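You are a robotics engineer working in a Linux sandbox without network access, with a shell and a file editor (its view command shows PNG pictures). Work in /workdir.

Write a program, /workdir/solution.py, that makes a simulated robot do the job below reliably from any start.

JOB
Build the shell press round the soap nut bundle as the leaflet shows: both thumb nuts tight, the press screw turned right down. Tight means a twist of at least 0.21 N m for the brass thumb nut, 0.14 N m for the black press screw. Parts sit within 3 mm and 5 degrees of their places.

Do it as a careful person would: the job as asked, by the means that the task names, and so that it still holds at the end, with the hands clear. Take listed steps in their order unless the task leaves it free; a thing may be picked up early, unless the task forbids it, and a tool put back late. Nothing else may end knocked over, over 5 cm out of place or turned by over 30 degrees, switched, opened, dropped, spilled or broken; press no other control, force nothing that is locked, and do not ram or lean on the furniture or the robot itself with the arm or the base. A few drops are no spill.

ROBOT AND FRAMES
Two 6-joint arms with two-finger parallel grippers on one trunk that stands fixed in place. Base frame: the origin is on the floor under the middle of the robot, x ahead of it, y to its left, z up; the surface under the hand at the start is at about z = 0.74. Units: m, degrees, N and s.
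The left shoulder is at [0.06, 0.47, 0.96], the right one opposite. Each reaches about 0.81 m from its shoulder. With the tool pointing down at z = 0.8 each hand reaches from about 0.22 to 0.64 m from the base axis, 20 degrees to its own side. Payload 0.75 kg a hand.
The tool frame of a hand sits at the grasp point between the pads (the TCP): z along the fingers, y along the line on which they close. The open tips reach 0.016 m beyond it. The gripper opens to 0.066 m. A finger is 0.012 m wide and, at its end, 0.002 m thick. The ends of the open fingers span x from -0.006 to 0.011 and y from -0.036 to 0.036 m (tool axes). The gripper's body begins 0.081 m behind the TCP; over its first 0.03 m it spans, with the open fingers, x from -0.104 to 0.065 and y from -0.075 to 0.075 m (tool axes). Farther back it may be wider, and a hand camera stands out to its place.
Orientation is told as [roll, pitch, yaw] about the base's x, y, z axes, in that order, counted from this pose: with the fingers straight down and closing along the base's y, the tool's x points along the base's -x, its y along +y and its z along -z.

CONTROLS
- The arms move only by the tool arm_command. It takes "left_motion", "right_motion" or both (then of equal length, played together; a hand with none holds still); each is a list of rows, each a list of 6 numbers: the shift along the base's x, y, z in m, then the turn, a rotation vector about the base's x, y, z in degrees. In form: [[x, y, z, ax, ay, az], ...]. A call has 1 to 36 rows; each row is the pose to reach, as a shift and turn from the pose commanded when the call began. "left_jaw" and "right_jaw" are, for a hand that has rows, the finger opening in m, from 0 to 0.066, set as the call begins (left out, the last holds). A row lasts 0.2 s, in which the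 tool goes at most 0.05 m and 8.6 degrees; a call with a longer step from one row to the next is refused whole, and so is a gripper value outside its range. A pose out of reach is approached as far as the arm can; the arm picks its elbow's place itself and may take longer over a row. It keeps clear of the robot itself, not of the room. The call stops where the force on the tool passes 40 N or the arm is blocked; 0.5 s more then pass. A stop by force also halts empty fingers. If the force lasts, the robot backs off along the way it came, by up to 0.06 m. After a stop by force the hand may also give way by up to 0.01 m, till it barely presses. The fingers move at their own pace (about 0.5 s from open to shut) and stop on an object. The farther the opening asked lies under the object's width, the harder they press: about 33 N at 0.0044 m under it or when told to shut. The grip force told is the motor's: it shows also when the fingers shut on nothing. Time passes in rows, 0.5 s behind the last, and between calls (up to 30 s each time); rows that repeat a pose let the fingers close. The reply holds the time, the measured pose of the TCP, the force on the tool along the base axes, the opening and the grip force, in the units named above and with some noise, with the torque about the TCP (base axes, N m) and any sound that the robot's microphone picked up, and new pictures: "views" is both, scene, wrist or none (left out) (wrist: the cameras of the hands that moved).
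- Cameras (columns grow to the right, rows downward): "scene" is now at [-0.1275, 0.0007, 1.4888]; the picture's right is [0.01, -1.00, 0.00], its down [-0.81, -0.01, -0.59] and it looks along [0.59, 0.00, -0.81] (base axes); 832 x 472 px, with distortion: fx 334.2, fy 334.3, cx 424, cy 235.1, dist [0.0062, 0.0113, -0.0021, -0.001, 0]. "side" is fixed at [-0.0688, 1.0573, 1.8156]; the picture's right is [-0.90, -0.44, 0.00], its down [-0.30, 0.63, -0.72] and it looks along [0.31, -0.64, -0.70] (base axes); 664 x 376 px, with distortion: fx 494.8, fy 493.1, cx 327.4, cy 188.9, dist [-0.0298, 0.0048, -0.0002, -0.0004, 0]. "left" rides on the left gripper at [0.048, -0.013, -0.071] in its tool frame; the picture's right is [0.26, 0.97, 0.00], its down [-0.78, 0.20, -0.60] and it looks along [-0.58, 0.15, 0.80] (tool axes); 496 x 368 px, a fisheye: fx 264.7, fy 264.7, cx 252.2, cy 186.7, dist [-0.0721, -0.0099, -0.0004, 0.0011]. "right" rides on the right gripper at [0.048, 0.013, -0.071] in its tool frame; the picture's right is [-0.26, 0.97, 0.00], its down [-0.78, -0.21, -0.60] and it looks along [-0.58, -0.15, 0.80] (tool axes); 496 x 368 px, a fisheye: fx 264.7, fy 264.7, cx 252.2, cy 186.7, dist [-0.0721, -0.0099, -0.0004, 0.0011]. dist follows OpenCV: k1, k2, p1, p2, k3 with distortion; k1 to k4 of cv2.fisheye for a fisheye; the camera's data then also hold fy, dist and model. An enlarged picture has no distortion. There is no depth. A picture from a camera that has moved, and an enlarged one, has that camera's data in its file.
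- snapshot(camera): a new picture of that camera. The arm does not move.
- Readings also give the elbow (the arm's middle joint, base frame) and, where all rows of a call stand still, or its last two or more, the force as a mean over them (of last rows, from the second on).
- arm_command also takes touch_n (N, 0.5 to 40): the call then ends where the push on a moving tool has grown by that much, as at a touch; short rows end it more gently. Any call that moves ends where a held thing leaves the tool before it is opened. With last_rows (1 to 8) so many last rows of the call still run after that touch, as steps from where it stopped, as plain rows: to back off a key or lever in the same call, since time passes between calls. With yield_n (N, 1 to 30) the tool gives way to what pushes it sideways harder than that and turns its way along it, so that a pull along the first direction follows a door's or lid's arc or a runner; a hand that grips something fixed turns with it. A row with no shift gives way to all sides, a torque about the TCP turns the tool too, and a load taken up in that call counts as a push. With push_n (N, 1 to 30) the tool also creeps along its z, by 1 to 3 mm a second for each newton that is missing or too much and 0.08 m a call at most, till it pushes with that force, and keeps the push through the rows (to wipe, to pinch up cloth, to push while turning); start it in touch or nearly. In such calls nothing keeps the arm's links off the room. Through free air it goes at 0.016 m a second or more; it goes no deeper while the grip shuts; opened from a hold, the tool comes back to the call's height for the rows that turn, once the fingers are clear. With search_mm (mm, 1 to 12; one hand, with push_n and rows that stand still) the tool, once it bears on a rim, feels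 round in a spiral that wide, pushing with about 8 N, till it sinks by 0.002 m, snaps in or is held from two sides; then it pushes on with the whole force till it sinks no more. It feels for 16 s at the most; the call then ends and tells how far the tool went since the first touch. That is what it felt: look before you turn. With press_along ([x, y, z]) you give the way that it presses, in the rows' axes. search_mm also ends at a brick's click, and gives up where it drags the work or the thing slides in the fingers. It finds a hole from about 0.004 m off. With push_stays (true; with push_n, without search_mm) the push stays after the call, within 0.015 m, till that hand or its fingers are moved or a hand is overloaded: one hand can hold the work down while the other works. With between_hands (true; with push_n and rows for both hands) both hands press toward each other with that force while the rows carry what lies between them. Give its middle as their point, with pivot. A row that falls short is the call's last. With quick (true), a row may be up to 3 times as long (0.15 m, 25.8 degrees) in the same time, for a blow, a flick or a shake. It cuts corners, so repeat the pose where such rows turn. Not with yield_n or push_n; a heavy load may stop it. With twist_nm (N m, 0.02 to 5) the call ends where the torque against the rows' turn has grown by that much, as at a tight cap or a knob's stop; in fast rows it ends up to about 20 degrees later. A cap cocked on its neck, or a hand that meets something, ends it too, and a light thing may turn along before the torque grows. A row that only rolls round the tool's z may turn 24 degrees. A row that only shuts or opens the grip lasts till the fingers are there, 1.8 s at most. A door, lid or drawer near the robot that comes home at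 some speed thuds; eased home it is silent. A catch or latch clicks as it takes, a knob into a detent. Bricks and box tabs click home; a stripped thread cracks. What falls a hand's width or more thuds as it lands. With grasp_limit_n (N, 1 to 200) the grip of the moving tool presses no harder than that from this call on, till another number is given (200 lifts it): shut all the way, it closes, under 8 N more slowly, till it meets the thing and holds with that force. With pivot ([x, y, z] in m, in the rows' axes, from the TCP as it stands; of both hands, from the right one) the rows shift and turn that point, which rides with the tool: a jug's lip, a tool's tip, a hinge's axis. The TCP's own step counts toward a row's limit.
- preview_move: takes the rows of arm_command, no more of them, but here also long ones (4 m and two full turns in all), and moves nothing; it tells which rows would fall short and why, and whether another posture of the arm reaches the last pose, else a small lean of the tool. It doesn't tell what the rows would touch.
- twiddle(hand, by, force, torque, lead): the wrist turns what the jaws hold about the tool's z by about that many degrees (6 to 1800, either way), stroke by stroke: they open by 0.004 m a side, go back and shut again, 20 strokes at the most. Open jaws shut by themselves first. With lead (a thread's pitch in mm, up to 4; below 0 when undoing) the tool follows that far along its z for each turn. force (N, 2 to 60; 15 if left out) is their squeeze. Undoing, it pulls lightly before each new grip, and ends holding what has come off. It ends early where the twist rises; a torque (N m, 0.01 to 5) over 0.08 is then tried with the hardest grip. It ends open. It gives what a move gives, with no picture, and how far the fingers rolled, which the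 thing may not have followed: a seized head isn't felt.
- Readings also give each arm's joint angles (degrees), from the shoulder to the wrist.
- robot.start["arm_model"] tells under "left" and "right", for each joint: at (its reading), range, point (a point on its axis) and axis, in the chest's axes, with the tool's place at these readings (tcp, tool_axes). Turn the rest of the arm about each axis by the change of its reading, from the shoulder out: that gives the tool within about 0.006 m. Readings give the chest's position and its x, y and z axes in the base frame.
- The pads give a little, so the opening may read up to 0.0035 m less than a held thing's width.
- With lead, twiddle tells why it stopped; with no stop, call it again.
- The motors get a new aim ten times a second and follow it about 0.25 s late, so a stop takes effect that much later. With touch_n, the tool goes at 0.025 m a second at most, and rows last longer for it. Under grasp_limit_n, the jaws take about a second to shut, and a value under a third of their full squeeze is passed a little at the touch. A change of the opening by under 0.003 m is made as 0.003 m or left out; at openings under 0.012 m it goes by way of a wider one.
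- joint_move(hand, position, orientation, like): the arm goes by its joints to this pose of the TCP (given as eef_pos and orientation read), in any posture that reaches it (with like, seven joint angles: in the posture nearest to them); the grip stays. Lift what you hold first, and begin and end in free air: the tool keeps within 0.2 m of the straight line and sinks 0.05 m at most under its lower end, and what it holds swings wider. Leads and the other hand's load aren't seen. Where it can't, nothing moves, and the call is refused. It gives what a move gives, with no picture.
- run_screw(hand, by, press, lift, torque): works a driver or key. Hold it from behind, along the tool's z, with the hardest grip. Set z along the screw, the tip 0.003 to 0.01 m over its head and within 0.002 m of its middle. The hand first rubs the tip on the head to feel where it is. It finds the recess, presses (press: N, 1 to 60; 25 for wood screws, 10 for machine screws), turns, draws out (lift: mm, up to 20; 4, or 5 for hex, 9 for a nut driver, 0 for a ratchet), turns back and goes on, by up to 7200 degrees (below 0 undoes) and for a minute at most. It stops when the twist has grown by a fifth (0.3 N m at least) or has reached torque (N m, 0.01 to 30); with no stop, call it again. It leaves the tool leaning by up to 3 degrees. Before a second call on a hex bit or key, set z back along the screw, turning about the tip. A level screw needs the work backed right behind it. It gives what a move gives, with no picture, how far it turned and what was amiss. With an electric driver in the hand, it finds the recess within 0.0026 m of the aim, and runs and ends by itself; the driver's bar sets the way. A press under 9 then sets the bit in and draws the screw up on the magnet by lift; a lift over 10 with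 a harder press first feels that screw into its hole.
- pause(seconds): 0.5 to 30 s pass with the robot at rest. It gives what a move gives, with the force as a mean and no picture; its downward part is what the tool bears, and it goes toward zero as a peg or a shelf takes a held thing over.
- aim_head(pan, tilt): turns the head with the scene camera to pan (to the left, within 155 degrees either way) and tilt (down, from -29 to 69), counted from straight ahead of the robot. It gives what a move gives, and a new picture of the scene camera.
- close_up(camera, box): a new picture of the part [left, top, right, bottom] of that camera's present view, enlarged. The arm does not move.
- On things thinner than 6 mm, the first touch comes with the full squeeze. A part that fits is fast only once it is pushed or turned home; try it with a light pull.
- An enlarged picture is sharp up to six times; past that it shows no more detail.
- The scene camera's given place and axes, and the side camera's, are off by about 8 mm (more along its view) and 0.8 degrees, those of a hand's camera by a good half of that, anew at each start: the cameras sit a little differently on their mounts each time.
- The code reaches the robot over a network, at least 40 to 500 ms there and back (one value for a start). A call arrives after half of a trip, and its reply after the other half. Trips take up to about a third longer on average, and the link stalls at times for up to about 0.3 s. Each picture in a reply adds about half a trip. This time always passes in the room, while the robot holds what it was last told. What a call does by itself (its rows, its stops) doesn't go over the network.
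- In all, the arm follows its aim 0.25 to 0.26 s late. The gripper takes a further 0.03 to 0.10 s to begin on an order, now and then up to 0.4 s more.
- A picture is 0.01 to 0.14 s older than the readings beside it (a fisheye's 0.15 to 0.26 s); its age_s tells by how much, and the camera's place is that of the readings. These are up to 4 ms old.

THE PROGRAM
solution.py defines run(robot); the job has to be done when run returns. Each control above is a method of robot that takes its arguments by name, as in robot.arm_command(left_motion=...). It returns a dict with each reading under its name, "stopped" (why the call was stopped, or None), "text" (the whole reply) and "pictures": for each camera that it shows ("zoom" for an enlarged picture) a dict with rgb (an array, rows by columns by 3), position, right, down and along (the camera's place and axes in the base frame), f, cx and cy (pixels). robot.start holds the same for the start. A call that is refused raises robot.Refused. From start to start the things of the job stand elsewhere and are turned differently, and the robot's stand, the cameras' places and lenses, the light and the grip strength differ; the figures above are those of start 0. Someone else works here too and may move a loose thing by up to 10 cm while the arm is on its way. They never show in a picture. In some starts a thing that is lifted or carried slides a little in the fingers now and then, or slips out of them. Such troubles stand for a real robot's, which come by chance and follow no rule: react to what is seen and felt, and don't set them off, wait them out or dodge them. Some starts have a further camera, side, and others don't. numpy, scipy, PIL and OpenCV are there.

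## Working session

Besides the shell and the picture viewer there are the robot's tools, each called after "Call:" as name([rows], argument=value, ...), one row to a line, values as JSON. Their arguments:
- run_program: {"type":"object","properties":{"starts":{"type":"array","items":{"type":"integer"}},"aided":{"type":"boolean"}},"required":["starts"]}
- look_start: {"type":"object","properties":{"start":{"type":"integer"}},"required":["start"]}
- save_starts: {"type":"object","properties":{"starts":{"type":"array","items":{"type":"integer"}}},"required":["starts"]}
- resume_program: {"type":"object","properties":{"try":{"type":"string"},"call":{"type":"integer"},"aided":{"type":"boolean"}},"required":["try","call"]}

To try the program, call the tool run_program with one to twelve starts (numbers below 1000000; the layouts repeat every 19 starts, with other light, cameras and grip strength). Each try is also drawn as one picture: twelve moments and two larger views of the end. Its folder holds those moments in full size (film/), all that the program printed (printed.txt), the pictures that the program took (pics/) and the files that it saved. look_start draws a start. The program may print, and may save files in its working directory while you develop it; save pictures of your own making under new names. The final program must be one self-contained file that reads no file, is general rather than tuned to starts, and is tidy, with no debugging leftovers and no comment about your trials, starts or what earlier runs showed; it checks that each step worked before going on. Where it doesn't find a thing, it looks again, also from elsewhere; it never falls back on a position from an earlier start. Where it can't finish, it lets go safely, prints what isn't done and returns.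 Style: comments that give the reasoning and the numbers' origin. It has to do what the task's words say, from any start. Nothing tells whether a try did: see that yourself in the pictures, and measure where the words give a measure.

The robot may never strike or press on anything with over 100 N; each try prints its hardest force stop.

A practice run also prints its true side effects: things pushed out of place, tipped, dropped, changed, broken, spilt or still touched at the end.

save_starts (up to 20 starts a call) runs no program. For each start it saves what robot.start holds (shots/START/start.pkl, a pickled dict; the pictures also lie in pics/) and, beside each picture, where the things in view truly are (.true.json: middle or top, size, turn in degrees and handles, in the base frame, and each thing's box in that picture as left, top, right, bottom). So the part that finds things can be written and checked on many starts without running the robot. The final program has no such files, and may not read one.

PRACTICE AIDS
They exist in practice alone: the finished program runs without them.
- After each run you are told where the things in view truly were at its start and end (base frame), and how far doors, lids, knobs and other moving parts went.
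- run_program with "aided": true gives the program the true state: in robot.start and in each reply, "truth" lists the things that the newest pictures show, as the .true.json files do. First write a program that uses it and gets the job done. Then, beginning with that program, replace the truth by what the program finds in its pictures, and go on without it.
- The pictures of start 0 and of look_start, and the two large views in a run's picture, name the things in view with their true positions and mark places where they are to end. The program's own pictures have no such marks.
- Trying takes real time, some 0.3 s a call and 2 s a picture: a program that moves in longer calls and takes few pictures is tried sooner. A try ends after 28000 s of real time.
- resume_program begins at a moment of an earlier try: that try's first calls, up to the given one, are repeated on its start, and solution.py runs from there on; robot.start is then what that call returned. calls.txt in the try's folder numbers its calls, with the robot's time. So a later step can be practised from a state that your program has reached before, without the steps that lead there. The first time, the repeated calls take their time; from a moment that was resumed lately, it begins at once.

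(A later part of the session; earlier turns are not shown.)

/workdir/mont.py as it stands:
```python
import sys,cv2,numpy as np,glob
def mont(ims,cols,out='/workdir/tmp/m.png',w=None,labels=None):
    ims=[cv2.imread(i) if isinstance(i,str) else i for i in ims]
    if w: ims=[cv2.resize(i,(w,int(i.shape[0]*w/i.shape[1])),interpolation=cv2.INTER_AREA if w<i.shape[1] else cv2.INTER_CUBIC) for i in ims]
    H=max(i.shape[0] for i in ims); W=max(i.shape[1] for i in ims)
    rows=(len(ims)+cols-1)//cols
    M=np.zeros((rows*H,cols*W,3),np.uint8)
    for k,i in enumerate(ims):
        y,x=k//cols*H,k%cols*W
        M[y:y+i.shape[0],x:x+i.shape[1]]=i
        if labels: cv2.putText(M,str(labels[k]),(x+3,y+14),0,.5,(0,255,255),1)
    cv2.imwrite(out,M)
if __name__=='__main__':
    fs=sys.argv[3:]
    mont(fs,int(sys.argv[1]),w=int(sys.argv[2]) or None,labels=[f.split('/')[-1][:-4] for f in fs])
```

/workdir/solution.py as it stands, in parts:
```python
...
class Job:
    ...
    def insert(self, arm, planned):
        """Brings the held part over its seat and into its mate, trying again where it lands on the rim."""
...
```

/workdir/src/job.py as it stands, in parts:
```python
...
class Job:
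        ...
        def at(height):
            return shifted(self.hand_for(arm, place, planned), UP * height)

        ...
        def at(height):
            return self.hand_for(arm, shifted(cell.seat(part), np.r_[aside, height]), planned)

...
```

Call:
run_program(starts=[84,85,86,87,88,89,90,91,92,93,94,95])

```text
start 84: the program ran to its end; ended at 1303 s after 632 calls; force stops 0; side effects: none; picture: runs/051_start84/film.png
truly, at the start (base frame, m): red press frame middle [0.581, 0.017, 0.823], turned 8.0 degrees; drip cup middle [0.625, 0.144, 0.77], turned -89.0 degrees; black sieve plate middle [0.407, 0.184, 0.756], turned -121.0 degrees; press basket middle [0.507, 0.141, 0.772], turned -88.0 degrees; brown soap nut bundle middle [0.563, 0.229, 0.763], turned 58.0 degrees; wooden ram middle [0.681, 0.28, 0.76], turned -86.0 degrees; red press bridge middle [0.414, -0.175, 0.761], turned -55.0 degrees; brass thumb nut middle [0.512, -0.158, 0.755], turned 102.0 degrees; brass thumb nut middle [0.475, -0.305, 0.755], turned 65.0 degrees; black press screw middle [0.617, -0.206, 0.773], turned -88.0 degrees; teal t-shirt middle [0.51, 0.543, 0.772], its own corners (two of the hem, then the upper outer ends) [[0.515, 0.464, 0.741], [0.507, 0.536, 0.741], [0.609, 0.593, 0.741], [0.434, 0.488, 0.741]], the middle of its top edge [0.533, 0.627, 0.745], 20% lying open; teal parts board middle [0.532, -0.008, 0.755], turned -88.0 degrees
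truly, at the end (base frame, m): red press frame middle [0.273, -0.025, 0.815], turned 87.0 degrees; drip cup middle [0.273, -0.025, 0.778], turned -93.0 degrees; black sieve plate middle [0.273, -0.025, 0.802], turned -156.0 degrees; press basket middle [0.273, -0.025, 0.828], turned -122.0 degrees; brown soap nut bundle middle [0.273, -0.024, 0.819], turned 19.0 degrees; wooden ram middle [0.273, -0.025, 0.849], turned -129.0 degrees; red press bridge middle [0.273, -0.026, 0.876], turned 87.0 degrees; brass thumb nut middle [0.277, 0.041, 0.888], turned 106.0 degrees; brass thumb nut middle [0.269, -0.091, 0.888], turned 99.0 degrees; black press screw middle [0.273, -0.026, 0.89], turned -56.0 degrees; teal t-shirt middle [0.51, 0.543, 0.772], its own corners (two of the hem, then the upper outer ends) [[0.515, 0.464, 0.741], [0.507, 0.536, 0.741], [0.609, 0.593, 0.741], [0.434, 0.488, 0.741]], the middle of its top edge [0.533, 0.627, 0.745], 20% lying open

start 85: the program ran to its end; ended at 1261 s after 628 calls; force stops 0; side effects: none; picture: runs/051_start85/film.png
truly, at the start (base frame, m): red press frame middle [0.545, 0.02, 0.823], turned -90.0 degrees; drip cup middle [0.658, 0.099, 0.77], turned 179.0 degrees; black sieve plate middle [0.639, 0.318, 0.756], turned 44.0 degrees; press basket middle [0.632, 0.174, 0.772], turned -79.0 degrees; brown soap nut bundle middle [0.487, 0.226, 0.763], turned -64.0 degrees; wooden ram middle [0.402, 0.17, 0.763], turned 178.0 degrees; red press bridge middle [0.445, -0.18, 0.765], turned -90.0 degrees; brass thumb nut middle [0.497, -0.147, 0.755], turned -150.0 degrees; brass thumb nut middle [0.508, -0.251, 0.755], turned 87.0 degrees; black press screw middle [0.578, -0.166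, 0.773], turned 52.0 degrees; teal parts board middle [0.53, 0.02, 0.755], turned -90.0 degrees
truly, at the end (base frame, m): red press frame middle [0.258, -0.032, 0.815], turned -88.0 degrees; drip cup middle [0.259, -0.032, 0.778], turned 40.0 degrees; black sieve plate middle [0.259, -0.032, 0.802], turned -24.0 degrees; press basket middle [0.26, -0.032, 0.828], turned -87.0 degrees; brown soap nut bundle middle [0.26, -0.031, 0.819], turned -101.0 degrees; wooden ram middle [0.26, -0.033, 0.849], turned 150.0 degrees; red press bridge middle [0.259, -0.033, 0.876], turned -88.0 degrees; brass thumb nut middle [0.261, -0.098, 0.888], turned -129.0 degrees; brass thumb nut middle [0.256, 0.034, 0.888], turned 168.0 degrees; black press screw middle [0.259, -0.033, 0.89], turned 75.0 degrees; teal t-shirt middle [0.511, 0.593, 0.772], its own corners (two of the hem, then the upper outer ends) [[0.515, 0.514, 0.741], [0.507, 0.586, 0.741], [0.609, 0.642, 0.741], [0.434, 0.538, 0.741]], the middle of its top edge [0.534, 0.677, 0.745], 20% lying open

start 86: the program ran to its end; ended at 1249 s after 607 calls; force stops 0; side effects: none; picture: runs/051_start86/film.png
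truly, at the start (base frame, m): red press frame middle [0.574, -0.113, 0.823], turned -20.0 degrees; drip cup middle [0.607, 0.089, 0.77], turned -51.0 degrees; black sieve plate middle [0.616, 0.187, 0.756], turned -80.0 degrees; press basket middle [0.503, 0.074, 0.772], turned -89.0 degrees; brown soap nut bundle middle [0.384, 0.159, 0.763], turned -97.0 degrees; wooden ram middle [0.43, 0.069, 0.763], turned -48.0 degrees; red press bridge middle [0.388, -0.231, 0.755], turned 72.0 degrees; brass thumb nut middle [0.535, -0.232, 0.755], turned -160.0 degrees; brass thumb nut middle [0.589, -0.332, 0.755], turned -171.0 degrees; black press screw middle [0.607, -0.275, 0.773], turned -89.0 degrees; teal parts board middle [0.525, -0.076, 0.755], turned -89.0 degrees
truly, at the end (base frame, m): red press frame middle [0.266, -0.036, 0.815], turned -84.0 degrees; drip cup middle [0.266, -0.036, 0.778], turned -66.0 degrees; black sieve plate middle [0.266, -0.036, 0.802], turned 79.0 degrees; press basket middle [0.266, -0.036, 0.828], turned -105.0 degrees; brown soap nut bundle middle [0.267, -0.034, 0.819], turned -122.0 degrees; wooden ram middle [0.266, -0.036, 0.849], turned -73.0 degrees; red press bridge middle [0.266, -0.035, 0.876], turned 95.0 degrees; brass thumb nut middle [0.26, 0.03, 0.888], turned -138.0 degrees; brass thumb nut middle [0.273, -0.101, 0.888], turned -166.0 degrees; black press screw middle [0.266, -0.035, 0.89], turned -81.0 degrees; teal t-shirt middle [0.511, 0.493, 0.772], its own corners (two of the hem, then the upper outer ends) [[0.515, 0.414, 0.741], [0.507, 0.486, 0.741], [0.609, 0.542, 0.741], [0.434, 0.438, 0.741]], the middle of its top edge [0.534, 0.577, 0.745], 20% lying open

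start 87: the program ran to its end; ended at 1260 s after 642 calls; force stops 0; side effects: none; picture: runs/051_start87/film.png
truly, at the start (base frame, m): red press frame middle [0.551, -0.022, 0.823], turned -18.0 degrees; drip cup middle [0.601, 0.122, 0.77], turned -93.0 degrees; black sieve plate middle [0.621, 0.233, 0.756], turned 100.0 degrees; press basket middle [0.52, 0.157, 0.772], turned 0.0 degrees; brown soap nut bundle middle [0.516, 0.217, 0.763], turned -93.0 degrees; wooden ram middle [0.431, 0.149, 0.763], turned -76.0 degrees; red press bridge middle [0.4, -0.172, 0.762], turned 95.0 degrees; brass thumb nut middle [0.555, -0.156, 0.755], turned 48.0 degrees; brass thumb nut middle [0.508, -0.291, 0.755], turned 57.0 degrees; black press screw middle [0.591, -0.228, 0.773], turned -93.0 degrees; teal parts board middle [0.522, -0.024, 0.755], turned -93.0 degrees
truly, at the end (base frame, m): red press frame middle [0.284, -0.017, 0.815], turned -84.0 degrees; drip cup middle [0.284, -0.017, 0.778], turned -99.0 degrees; black sieve plate middle [0.283, -0.017, 0.802], turned 97.0 degrees; press basket middle [0.283, -0.017, 0.828], turned -23.0 degrees; brown soap nut bundle middle [0.283, -0.018, 0.819], turned -126.0 degrees; wooden ram middle [0.284, -0.017, 0.849], turned -100.0 degrees; red press bridge middle [0.284, -0.018, 0.876], turned 96.0 degrees; brass thumb nut middle [0.291, -0.083, 0.888], turned 60.0 degrees; brass thumb nut middle [0.277, 0.049, 0.888], turned 90.0 degrees; black press screw middle [0.284, -0.018, 0.89], turned 161.0 degrees; teal t-shirt middle [0.51, 0.543, 0.772], its own corners (two of the hem, then the upper outer ends) [[0.515, 0.464, 0.741], [0.507, 0.536, 0.741], [0.609, 0.593, 0.741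], [0.434, 0.488, 0.741]], the middle of its top edge [0.533, 0.627, 0.745], 20% lying open

start 88: the program ran to its end; ended at 1062 s after 584 calls; force stops 0; side effects: none; picture: runs/051_start88/film.png
truly, at the start (base frame, m): red press frame middle [0.503, -0.123, 0.823], turned 4.0 degrees; drip cup middle [0.635, 0.125, 0.77], turned -173.0 degrees; black sieve plate middle [0.592, 0.211, 0.756], turned -38.0 degrees; press basket middle [0.65, -0.155, 0.772], turned -91.0 degrees; brown soap nut bundle middle [0.493, 0.078, 0.763], turned -1.0 degrees; wooden ram middle [0.386, 0.16, 0.761], turned -175.0 degrees; red press bridge middle [0.445, -0.38, 0.754], turned 119.0 degrees; brass thumb nut middle [0.549, -0.24, 0.755], turned 73.0 degrees; brass thumb nut middle [0.595, -0.344, 0.755], turned 95.0 degrees; black press screw middle [0.613, -0.276, 0.773], turned -91.0 degrees; teal parts board middle [0.535, -0.075, 0.755], turned -91.0 degrees
truly, at the end (base frame, m): red press frame middle [0.273, -0.052, 0.815], turned -87.0 degrees; drip cup middle [0.273, -0.052, 0.778], turned -171.0 degrees; black sieve plate middle [0.273, -0.052, 0.802], turned -75.0 degrees; press basket middle [0.273, -0.052, 0.828], turned 172.0 degrees; brown soap nut bundle middle [0.273, -0.051, 0.819], turned -23.0 degrees; wooden ram middle [0.273, -0.053, 0.849], turned -164.0 degrees; red press bridge middle [0.273, -0.053, 0.876], turned -87.0 degrees; brass thumb nut middle [0.27, 0.014, 0.888], turned 112.0 degrees; brass thumb nut middle [0.276, -0.118, 0.888], turned 97.0 degrees; black press screw middle [0.273, -0.053, 0.89], turned -61.0 degrees; teal t-shirt middle [0.511, 0.493, 0.772], its own corners (two of the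 hem, then the upper outer ends) [[0.515, 0.414, 0.741], [0.507, 0.486, 0.741], [0.609, 0.542, 0.741], [0.434, 0.438, 0.741]], the middle of its top edge [0.534, 0.577, 0.745], 20% lying open

start 89: the program ran to its end; ended at 1340 s after 671 calls; force stops 0; side effects: none; picture: runs/051_start89/film.png
truly, at the start (base frame, m): red press frame middle [0.577, 0.034, 0.823], turned -166.0 degrees; drip cup middle [0.639, 0.17, 0.77], turned -63.0 degrees; black sieve plate middle [0.6, 0.26, 0.756], turned -90.0 degrees; press basket middle [0.51, 0.17, 0.772], turned -90.0 degrees; brown soap nut bundle middle [0.518, 0.285, 0.763], turned -96.0 degrees; wooden ram middle [0.419, 0.251, 0.763], turned -2.0 degrees; red press bridge middle [0.393, -0.189, 0.755], turned 80.0 degrees; brass thumb nut middle [0.551, -0.11, 0.755], turned -104.0 degrees; brass thumb nut middle [0.489, -0.159, 0.755], turned -54.0 degrees; black press screw middle [0.61, -0.18, 0.773], turned -90.0 degrees; teal parts board middle [0.53, 0.02, 0.755], turned -90.0 degrees
truly, at the end (base frame, m): red press frame middle [0.27, -0.029, 0.815], turned -95.0 degrees; drip cup middle [0.271, -0.03, 0.778], turned 69.0 degrees; black sieve plate middle [0.271, -0.03, 0.802], turned -125.0 degrees; press basket middle [0.27, -0.029, 0.828], turned -114.0 degrees; brown soap nut bundle middle [0.269, -0.029, 0.819], turned -145.0 degrees; wooden ram middle [0.27, -0.029, 0.849], turned -37.0 degrees; red press bridge middle [0.27, -0.029, 0.876], turned 85.0 degrees; brass thumb nut middle [0.276, 0.037, 0.888], turned -107.0 degrees; brass thumb nut middle [0.265, -0.095, 0.888], turned -24.0 degrees; black press screw middle [0.27, -0.029, 0.89], turned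 -60.0 degrees; teal t-shirt middle [0.511, 0.593, 0.772], its own corners (two of the hem, then the upper outer ends) [[0.515, 0.514, 0.741], [0.507, 0.586, 0.741], [0.609, 0.642, 0.741], [0.434, 0.538, 0.741]], the middle of its top edge [0.534, 0.677, 0.745], 20% lying open

start 90: the program ran to its end; ended at 1276 s after 600 calls; force stops 0; side effects: none; picture: runs/051_start90/film.png
truly, at the start (base frame, m): red press frame middle [0.575, -0.048, 0.823], turned -10.0 degrees; drip cup middle [0.658, 0.124, 0.77], turned 179.0 degrees; black sieve plate middle [0.531, 0.274, 0.756], turned -53.0 degrees; press basket middle [0.505, -0.194, 0.772], turned -3.0 degrees; brown soap nut bundle middle [0.514, 0.198, 0.763], turned -179.0 degrees; wooden ram middle [0.501, 0.1, 0.763], turned 159.0 degrees; red press bridge middle [0.439, -0.255, 0.765], turned -174.0 degrees; brass thumb nut middle [0.585, -0.152, 0.755], turned -37.0 degrees; brass thumb nut middle [0.549, -0.3, 0.755], turned 176.0 degrees; black press screw middle [0.612, -0.225, 0.773], turned -91.0 degrees; teal parts board middle [0.535, -0.024, 0.755], turned -91.0 degrees
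truly, at the end (base frame, m): red press frame middle [0.252, -0.037, 0.815], turned -87.0 degrees; drip cup middle [0.252, -0.036, 0.778], turned 160.0 degrees; black sieve plate middle [0.252, -0.037, 0.802], turned -102.0 degrees; press basket middle [0.253, -0.037, 0.828], turned 29.0 degrees; brown soap nut bundle middle [0.253, -0.036, 0.819], turned 133.0 degrees; wooden ram middle [0.253, -0.038, 0.849], turned 141.0 degrees; red press bridge middle [0.252, -0.037, 0.876], turned -87.0 degrees; brass thumb nut middle [0.248, 0.029, 0.888], turned 7.0 degrees; brass thumb nut middle [0.256, -0.102, 0.888], turned -161.0 degrees; black press screw middle [0.252, -0.037, 0.89], turned -70.0 degrees; teal t-shirt middle [0.511, 0.543, 0.772], its own corners (two of the hem, then the upper outer ends) [[0.515, 0.464, 0.741], [0.507, 0.536, 0.741], [0.609, 0.592, 0.741], [0.434, 0.488, 0.741]], the middle of its top edge [0.534, 0.627, 0.745], 20% lying open

start 91: the program ran to its end; ended at 1245 s after 591 calls; force stops 0; side effects: none; picture: runs/051_start91/film.png
truly, at the start (base frame, m): red press frame middle [0.517, -0.136, 0.823], turned -94.0 degrees; drip cup middle [0.629, -0.061, 0.77], turned -165.0 degrees; black sieve plate middle [0.601, 0.147, 0.756], turned 97.0 degrees; press basket middle [0.621, -0.209, 0.772], turned -93.0 degrees; brown soap nut bundle middle [0.5, 0.106, 0.763], turned -94.0 degrees; wooden ram middle [0.398, 0.107, 0.763], turned -70.0 degrees; red press bridge middle [0.369, -0.326, 0.761], turned 50.0 degrees; brass thumb nut middle [0.55, -0.264, 0.755], turned -21.0 degrees; brass thumb nut middle [0.547, -0.409, 0.755], turned -110.0 degrees; black press screw middle [0.583, -0.335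, 0.773], turned 77.0 degrees; teal parts board middle [0.502, -0.135, 0.755], turned -94.0 degrees; teal t-shirt middle [0.511, 0.443, 0.772], its own corners (two of the hem, then the upper outer ends) [[0.515, 0.364, 0.741], [0.507, 0.436, 0.741], [0.609, 0.492, 0.741], [0.434, 0.388, 0.741]], the middle of its top edge [0.534, 0.527, 0.745], 20% lying open
truly, at the end (base frame, m): red press frame middle [0.255, -0.032, 0.815], turned -89.0 degrees; drip cup middle [0.255, -0.032, 0.778], turned 115.0 degrees; black sieve plate middle [0.255, -0.032, 0.802], turned 57.0 degrees; press basket middle [0.255, -0.033, 0.828], turned -163.0 degrees; brown soap nut bundle middle [0.255, -0.031, 0.819], turned -132.0 degrees; wooden ram middle [0.256, -0.032, 0.849], turned -91.0 degrees; red press bridge middle [0.255, -0.032, 0.876], turned 91.0 degrees; brass thumb nut middle [0.256, -0.098, 0.888], turned -40.0 degrees; brass thumb nut middle [0.254, 0.034, 0.888], turned -45.0 degrees; black press screw middle [0.255, -0.032, 0.89], turned -3.0 degrees; teal t-shirt middle [0.511, 0.443, 0.772], its own corners (two of the hem, then the upper outer ends) [[0.515, 0.364, 0.741], [0.507, 0.436, 0.741], [0.609, 0.492, 0.741], [0.434, 0.388, 0.741]], the middle of its top edge [0.534, 0.527, 0.745], 20% lying open

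start 92: the program ran to its end; ended at 1054 s after 537 calls; force stops 0; side effects: none; picture: runs/051_start92/film.png
truly, at the start (base frame, m): red press frame middle [0.543, -0.031, 0.823], turned -88.0 degrees; drip cup middle [0.518, 0.101, 0.77], turned 92.0 degrees; black sieve plate middle [0.591, 0.211, 0.756], turned -88.0 degrees; press basket middle [0.648, -0.022, 0.772], turned 163.0 degrees; brown soap nut bundle middle [0.501, 0.208, 0.763], turned -88.0 degrees; wooden ram middle [0.437, 0.205, 0.763], turned -62.0 degrees; red press bridge middle [0.397, -0.273, 0.755], turned 131.0 degrees; brass thumb nut middle [0.545, -0.2, 0.755], turned 112.0 degrees; brass thumb nut middle [0.583, -0.307, 0.755], turned -151.0 degrees; black press screw middle [0.614, -0.229, 0.773], turned -88.0 degrees; teal parts board middle [0.528, -0.031, 0.755], turned -88.0 degrees
truly, at the end (base frame, m): red press frame middle [0.258, -0.038, 0.815], turned -91.0 degrees; drip cup middle [0.259, -0.038, 0.778], turned 80.0 degrees; black sieve plate middle [0.259, -0.038, 0.802], turned -120.0 degrees; press basket middle [0.259, -0.038, 0.828], turned 163.0 degrees; brown soap nut bundle middle [0.258, -0.039, 0.819], turned -139.0 degrees; wooden ram middle [0.259, -0.038, 0.849], turned -94.0 degrees; red press bridge middle [0.258, -0.039, 0.876], turned -91.0 degrees; brass thumb nut middle [0.257, -0.104, 0.888], turned 134.0 degrees; brass thumb nut middle [0.259, 0.028, 0.888], turned -111.0 degrees; black press screw middle [0.258, -0.039, 0.89], turned -55.0 degrees; teal t-shirt middle [0.511, 0.543, 0.772], its own corners (two of the hem, then the upper outer ends) [[0.515, 0.464, 0.741], [0.507, 0.536, 0.741], [0.609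, 0.592, 0.741], [0.434, 0.488, 0.741]], the middle of its top edge [0.534, 0.627, 0.745], 20% lying open

start 93: the program ran to its end; ended at 1477 s after 669 calls; force stops 0; side effects: none; picture: runs/051_start93/film.png
truly, at the start (base frame, m): red press frame middle [0.508, 0.061, 0.823], turned 125.0 degrees; drip cup middle [0.595, 0.209, 0.77], turned -92.0 degrees; black sieve plate middle [0.599, 0.317, 0.756], turned 125.0 degrees; press basket middle [0.505, 0.213, 0.772], turned -92.0 degrees; brown soap nut bundle middle [0.509, 0.303, 0.763], turned -92.0 degrees; wooden ram middle [0.402, 0.296, 0.763], turned -151.0 degrees; red press bridge middle [0.403, -0.144, 0.763], turned 106.0 degrees; brass thumb nut middle [0.539, -0.106, 0.755], turned 161.0 degrees; brass thumb nut middle [0.504, -0.217, 0.755], turned -92.0 degrees; black press screw middle [0.592, -0.141, 0.773], turned -92.0 degrees; teal parts board middle [0.52, 0.062, 0.755], turned -92.0 degrees
truly, at the end (base frame, m): red press frame middle [0.282, 0.003, 0.815], turned 98.0 degrees; drip cup middle [0.282, 0.003, 0.778], turned -84.0 degrees; black sieve plate middle [0.282, 0.003, 0.802], turned 113.0 degrees; press basket middle [0.281, 0.003, 0.828], turned -125.0 degrees; brown soap nut bundle middle [0.281, 0.003, 0.819], turned -123.0 degrees; wooden ram middle [0.281, 0.002, 0.849], turned -179.0 degrees; red press bridge middle [0.282, 0.003, 0.876], turned 98.0 degrees; brass thumb nut middle [0.272, 0.068, 0.888], turned -169.0 degrees; brass thumb nut middle [0.291, -0.062, 0.888], turned -113.0 degrees; black press screw middle [0.282, 0.003, 0.89], turned -58.0 degrees; teal t-shirt middle [0.511, 0.643, 0.772], its own corners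 (two of the hem, then the upper outer ends) [[0.515, 0.564, 0.741], [0.507, 0.636, 0.741], [0.609, 0.692, 0.741], [0.434, 0.588, 0.741]], the middle of its top edge [0.534, 0.727, 0.745], 20% lying open

start 94: the program ran to its end; ended at 1262 s after 568 calls; force stops 0; side effects: none; picture: runs/051_start94/film.png
truly, at the start (base frame, m): red press frame middle [0.531, -0.025, 0.823], turned -95.0 degrees; drip cup middle [0.621, -0.111, 0.77], turned -179.0 degrees; black sieve plate middle [0.586, 0.208, 0.756], turned 4.0 degrees; press basket middle [0.616, 0.1, 0.772], turned 86.0 degrees; brown soap nut bundle middle [0.479, 0.136, 0.763], turned 174.0 degrees; wooden ram middle [0.419, 0.159, 0.763], turned 11.0 degrees; red press bridge middle [0.342, -0.228, 0.754], turned -60.0 degrees; brass thumb nut middle [0.496, -0.182, 0.755], turned -95.0 degrees; brass thumb nut middle [0.5, -0.329, 0.752], turned 51.0 degrees; black press screw middle [0.559, -0.235, 0.773], turned 28.0 degrees; teal parts board middle [0.516, -0.023, 0.755], turned -95.0 degrees
truly, at the end (base frame, m): red press frame middle [0.284, -0.039, 0.815], turned -93.0 degrees; drip cup middle [0.284, -0.039, 0.778], turned 7.0 degrees; black sieve plate middle [0.284, -0.039, 0.802], turned -39.0 degrees; press basket middle [0.284, -0.039, 0.828], turned 63.0 degrees; brown soap nut bundle middle [0.283, -0.039, 0.819], turned 142.0 degrees; wooden ram middle [0.283, -0.039, 0.849], turned -17.0 degrees; red press bridge middle [0.284, -0.04, 0.876], turned 87.0 degrees; brass thumb nut middle [0.287, 0.027, 0.888], turned -92.0 degrees; brass thumb nut middle [0.281, -0.105, 0.888], turned 12.0 degrees; black press screw middle [0.284, -0.04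, 0.89], turned 64.0 degrees; teal t-shirt middle [0.51, 0.543, 0.772], its own corners (two of the hem, then the upper outer ends) [[0.515, 0.464, 0.741], [0.507, 0.536, 0.741], [0.609, 0.593, 0.741], [0.434, 0.488, 0.741]], the middle of its top edge [0.533, 0.627, 0.745], 20% lying open

start 95: the program ran to its end; ended at 1549 s after 648 calls; force stops 0; side effects: none; picture: runs/051_start95/film.png
truly, at the start (base frame, m): red press frame middle [0.507, -0.031, 0.823], turned -78.0 degrees; drip cup middle [0.596, 0.12, 0.77], turned -92.0 degrees; black sieve plate middle [0.599, 0.269, 0.756], turned 139.0 degrees; press basket middle [0.506, 0.124, 0.772], turned -92.0 degrees; brown soap nut bundle middle [0.525, 0.282, 0.76], turned 97.0 degrees; wooden ram middle [0.499, 0.196, 0.763], turned 120.0 degrees; red press bridge middle [0.44, -0.286, 0.761], turned 76.0 degrees; brass thumb nut middle [0.544, -0.175, 0.755], turned -169.0 degrees; brass thumb nut middle [0.517, -0.289, 0.755], turned 112.0 degrees; black press screw middle [0.591, -0.23, 0.773], turned -92.0 degrees; teal parts board middle [0.519, -0.027, 0.755], turned -92.0 degrees
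truly, at the end (base frame, m): red press frame middle [0.271, -0.042, 0.815], turned -89.0 degrees; drip cup middle [0.272, -0.042, 0.778], turned -108.0 degrees; black sieve plate middle [0.272, -0.042, 0.802], turned 100.0 degrees; press basket middle [0.271, -0.042, 0.828], turned -113.0 degrees; brown soap nut bundle middle [0.271, -0.041, 0.819], turned -38.0 degrees; wooden ram middle [0.271, -0.041, 0.849], turned 81.0 degrees; red press bridge middle [0.272, -0.041, 0.876], turned 91.0 degrees; brass thumb nut middle [0.272, -0.108, 0.888], turned -122.0 degrees; brass thumb nut middle [0.271, 0.024, 0.888], turned -89.0 degrees; black press screw middle [0.272, -0.041, 0.89], turned -73.0 degrees; teal t-shirt middle [0.511, 0.543, 0.772], its own corners (two of the hem, then the upper outer ends) [[0.515, 0.464, 0.741], [0.507, 0.536, 0.741], [0.609, 0.592, 0.741], [0.434, 0.488, 0.741]], the middle of its top edge [0.534, 0.627, 0.745], 20% lying open
```

```bash
cd /workdir && md5sum solution.py tmp/final_051.py runs/051_start84/solution.py; for d in runs/051_start*; do echo "$d printed:[$(cat $d/printed.txt)] recoveries(extra anchors): $(( $(grep -c joint_move $d/calls.txt) - 5 ))"; done
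python3 - <<'EOF'
import cv2,glob,sys
sys.path.insert(0,'/workdir')
from mont import mont
ds=sorted(glob.glob('/workdir/runs/051_start*')); ims=[]
for d in ds:
    im=cv2.imread(sorted(glob.glob(d+'/film/*.png'))[-1]); h,w=im.shape[:2]
    ims.append(im[int(h*.22):int(h*.72),int(w*.2):int(w*.8)])
mont(ims,3,w=560,labels=[d[-7:] for d in ds])
EOF
```

```text
b8e3b0f59c03dafc6aee566a5cff91a9  solution.py
b8e3b0f59c03dafc6aee566a5cff91a9  tmp/final_051.py
b8e3b0f59c03dafc6aee566a5cff91a9  runs/051_start84/solution.py
runs/051_start84 printed:[] recoveries(extra anchors): 0
runs/051_start85 printed:[] recoveries(extra anchors): 0
runs/051_start86 printed:[] recoveries(extra anchors): 0
runs/051_start87 printed:[] recoveries(extra anchors): 0
runs/051_start88 printed:[] recoveries(extra anchors): 1
runs/051_start89 printed:[] recoveries(extra anchors): 0
runs/051_start90 printed:[] recoveries(extra anchors): 0
runs/051_start91 printed:[] recoveries(extra anchors): 0
runs/051_start92 printed:[] recoveries(extra anchors): 1
runs/051_start93 printed:[] recoveries(extra anchors): 1
runs/051_start94 printed:[] recoveries(extra anchors): 0
runs/051_start95 printed:[] recoveries(extra anchors): 2
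```

View /workdir/tmp/m.png

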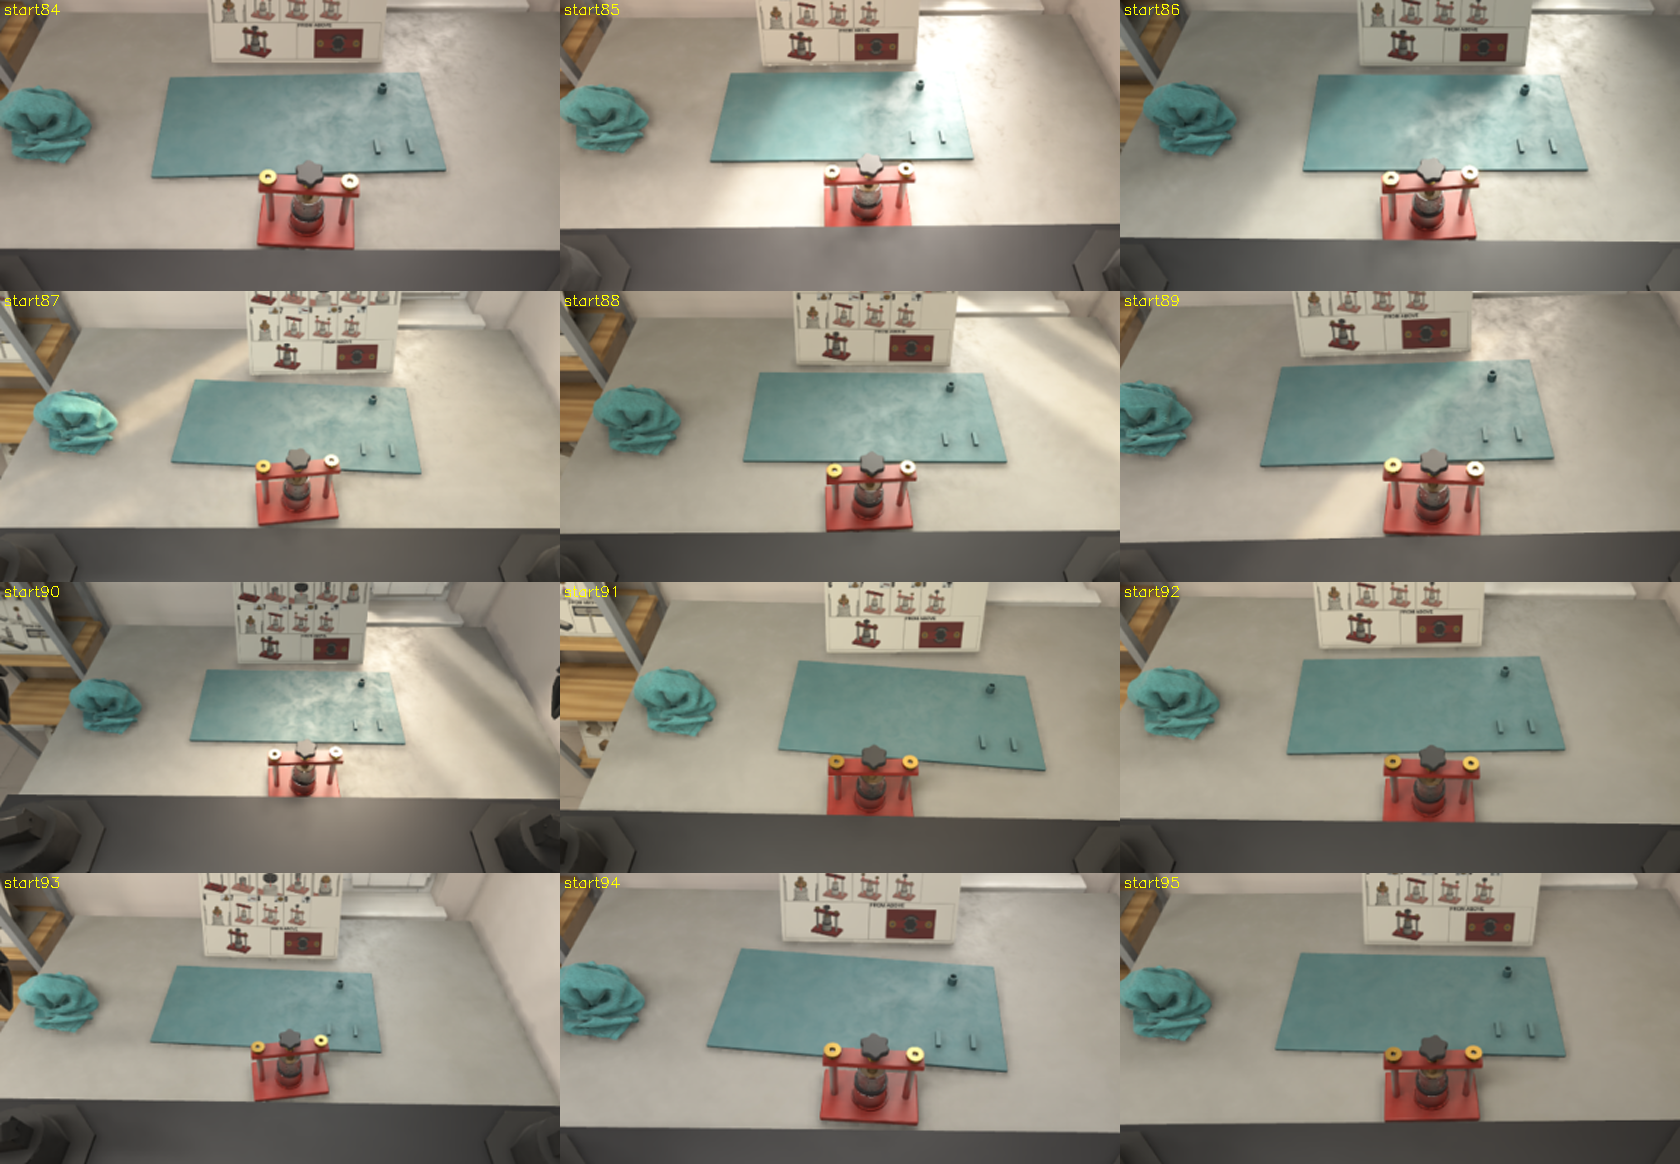

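```bash
cd /workdir && python3 - <<'EOF'
import glob,sys,os
sys.path.insert(0,'/workdir')
from mont import mont
ims=[];labs=[]
for s in (88,92,93,95):
    d='runs/051_start%d'%s
    calls=[l.split() for l in open(d+'/calls.txt')]
    pics=[p for p in sorted(glob.glob(d+'/pics/*.png')) if not os.path.basename(p).startswith('000')]
    pc=[i for i,c in enumerate(calls) if c[3] in('snapshot','close_up','aim_head')]
    print(s,len(pics),len(pc)); at=dict(zip(pc,pics))
    for i,c in enumerate(calls):
        if c[3]=='joint_move' and i>3 and [x[3] for x in calls[i+1:i+5]]==['close_up']*4:
            b=[k for k in pc if k<i][-2:]; a=[k for k in pc if k>i]
            nxt=[k for k in a if calls[k][3]=='snapshot'][0]
            print('  recovery at call',c[0],c[1],'s; calls since last look:',i-b[-1],[round(float(calls[k][1])-float(calls[k-1][1]),1) for k in range(b[-1]+1,i+1)])
            for k in (b[0],a[0],a[2],a[3],nxt): ims.append(at[k]); labs.append('%d %ss'%(s,calls[k][1]))
mont(ims,5,w=360,labels=labs)
EOF
```

```text
88 205 205
  recovery at call 219 370.4 s; calls since last look: 5 [1.1, 1.2, 2.6, 4.6, 0.8]
92 189 189
  recovery at call 129 243.6 s; calls since last look: 6 [1.3, 1.4, 3.1, 4.8, 1.2, 0.9]
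93 233 233
  recovery at call 430 905.5 s; calls since last look: 5 [1.4, 1.6, 2.9, 4.4, 1.0]
95 221 221
  recovery at call 257 540.1 s; calls since last look: 5 [1.6, 1.8, 3.1, 4.1, 1.3]
  recovery at call 276 576.5 s; calls since last look: 9 [2.1, 1.9, 2.5, 2.4, 1.4, 1.7, 3.0, 4.3, 1.3]
```

View /workdir/tmp/m.png

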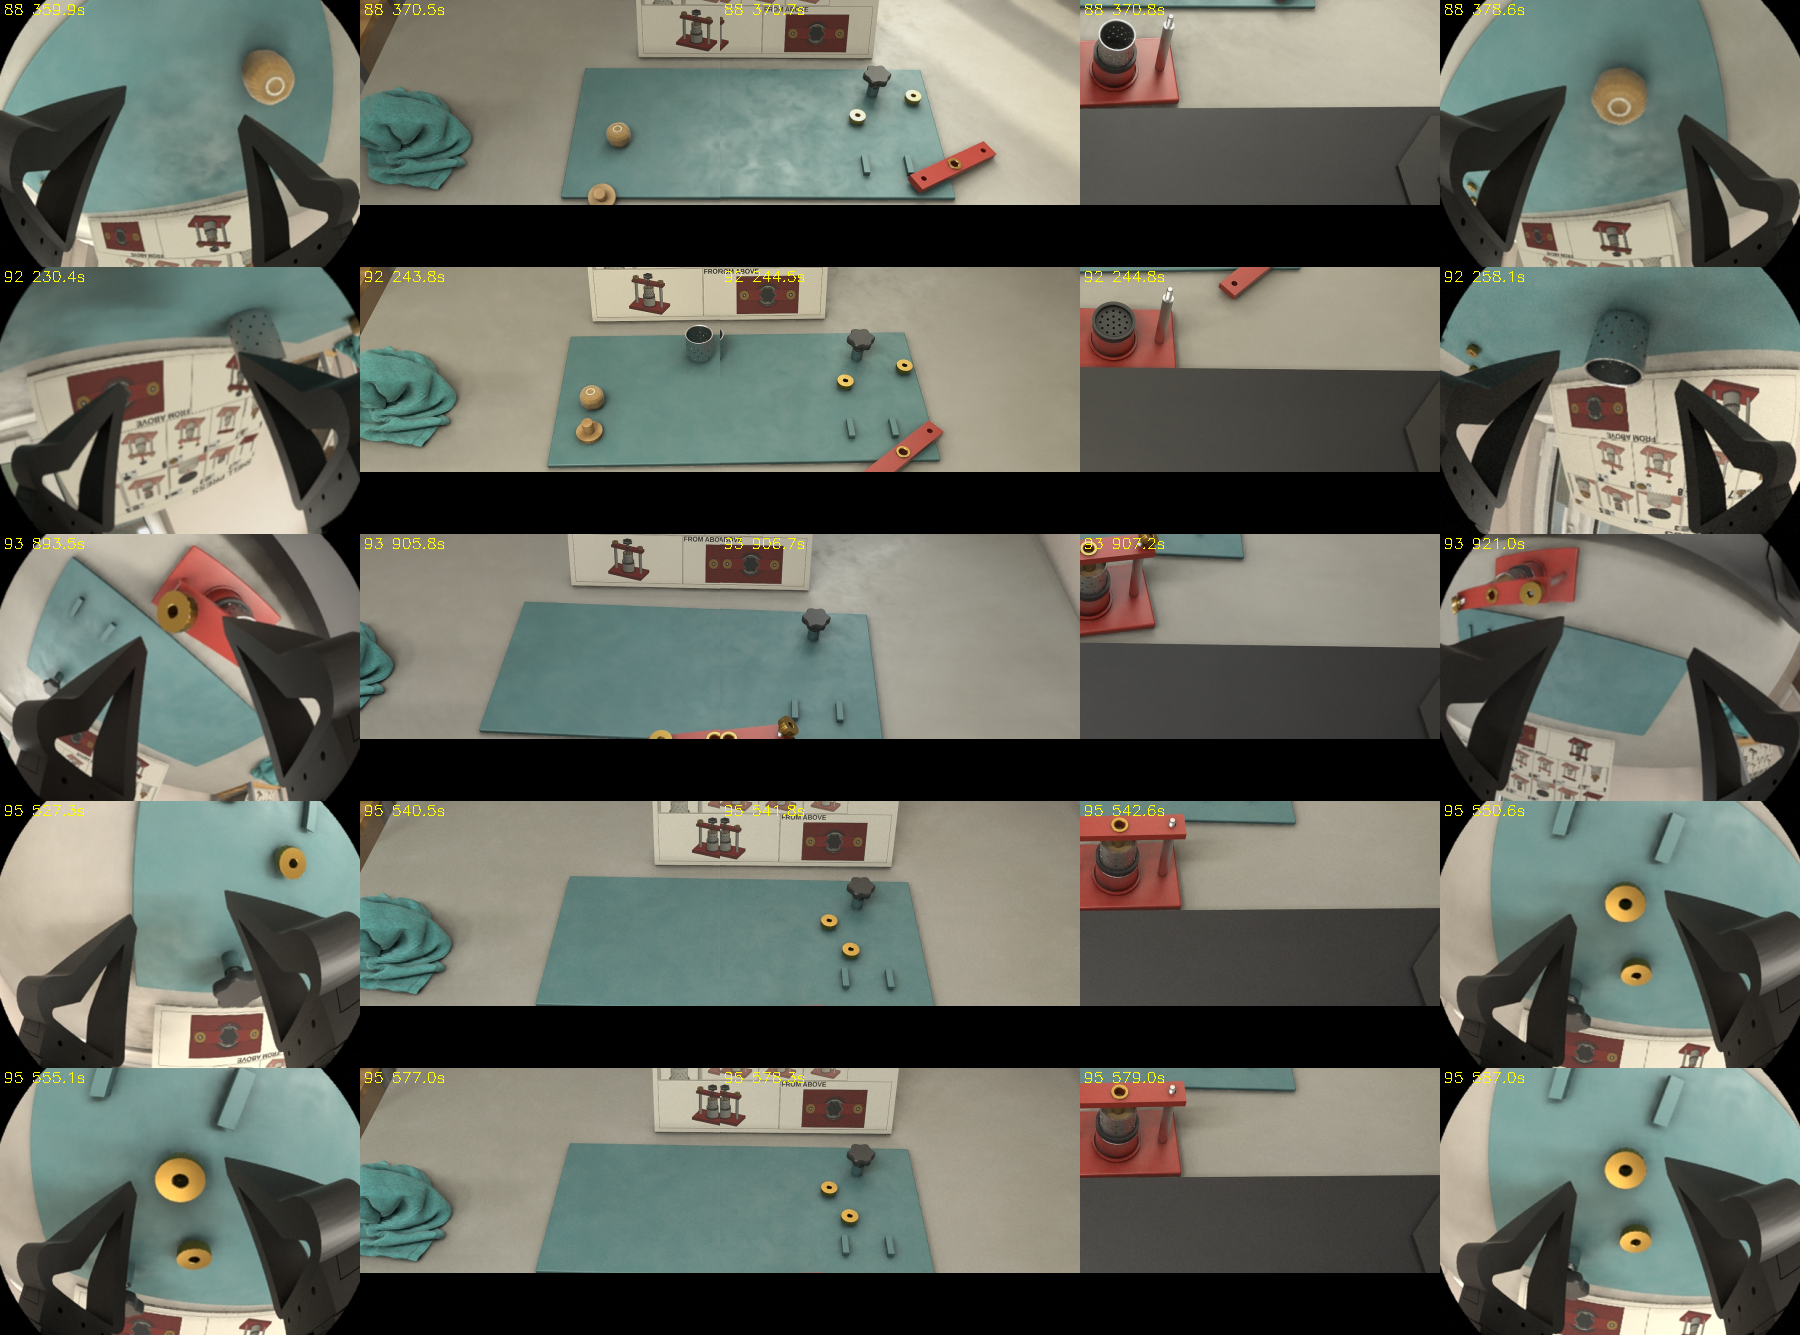

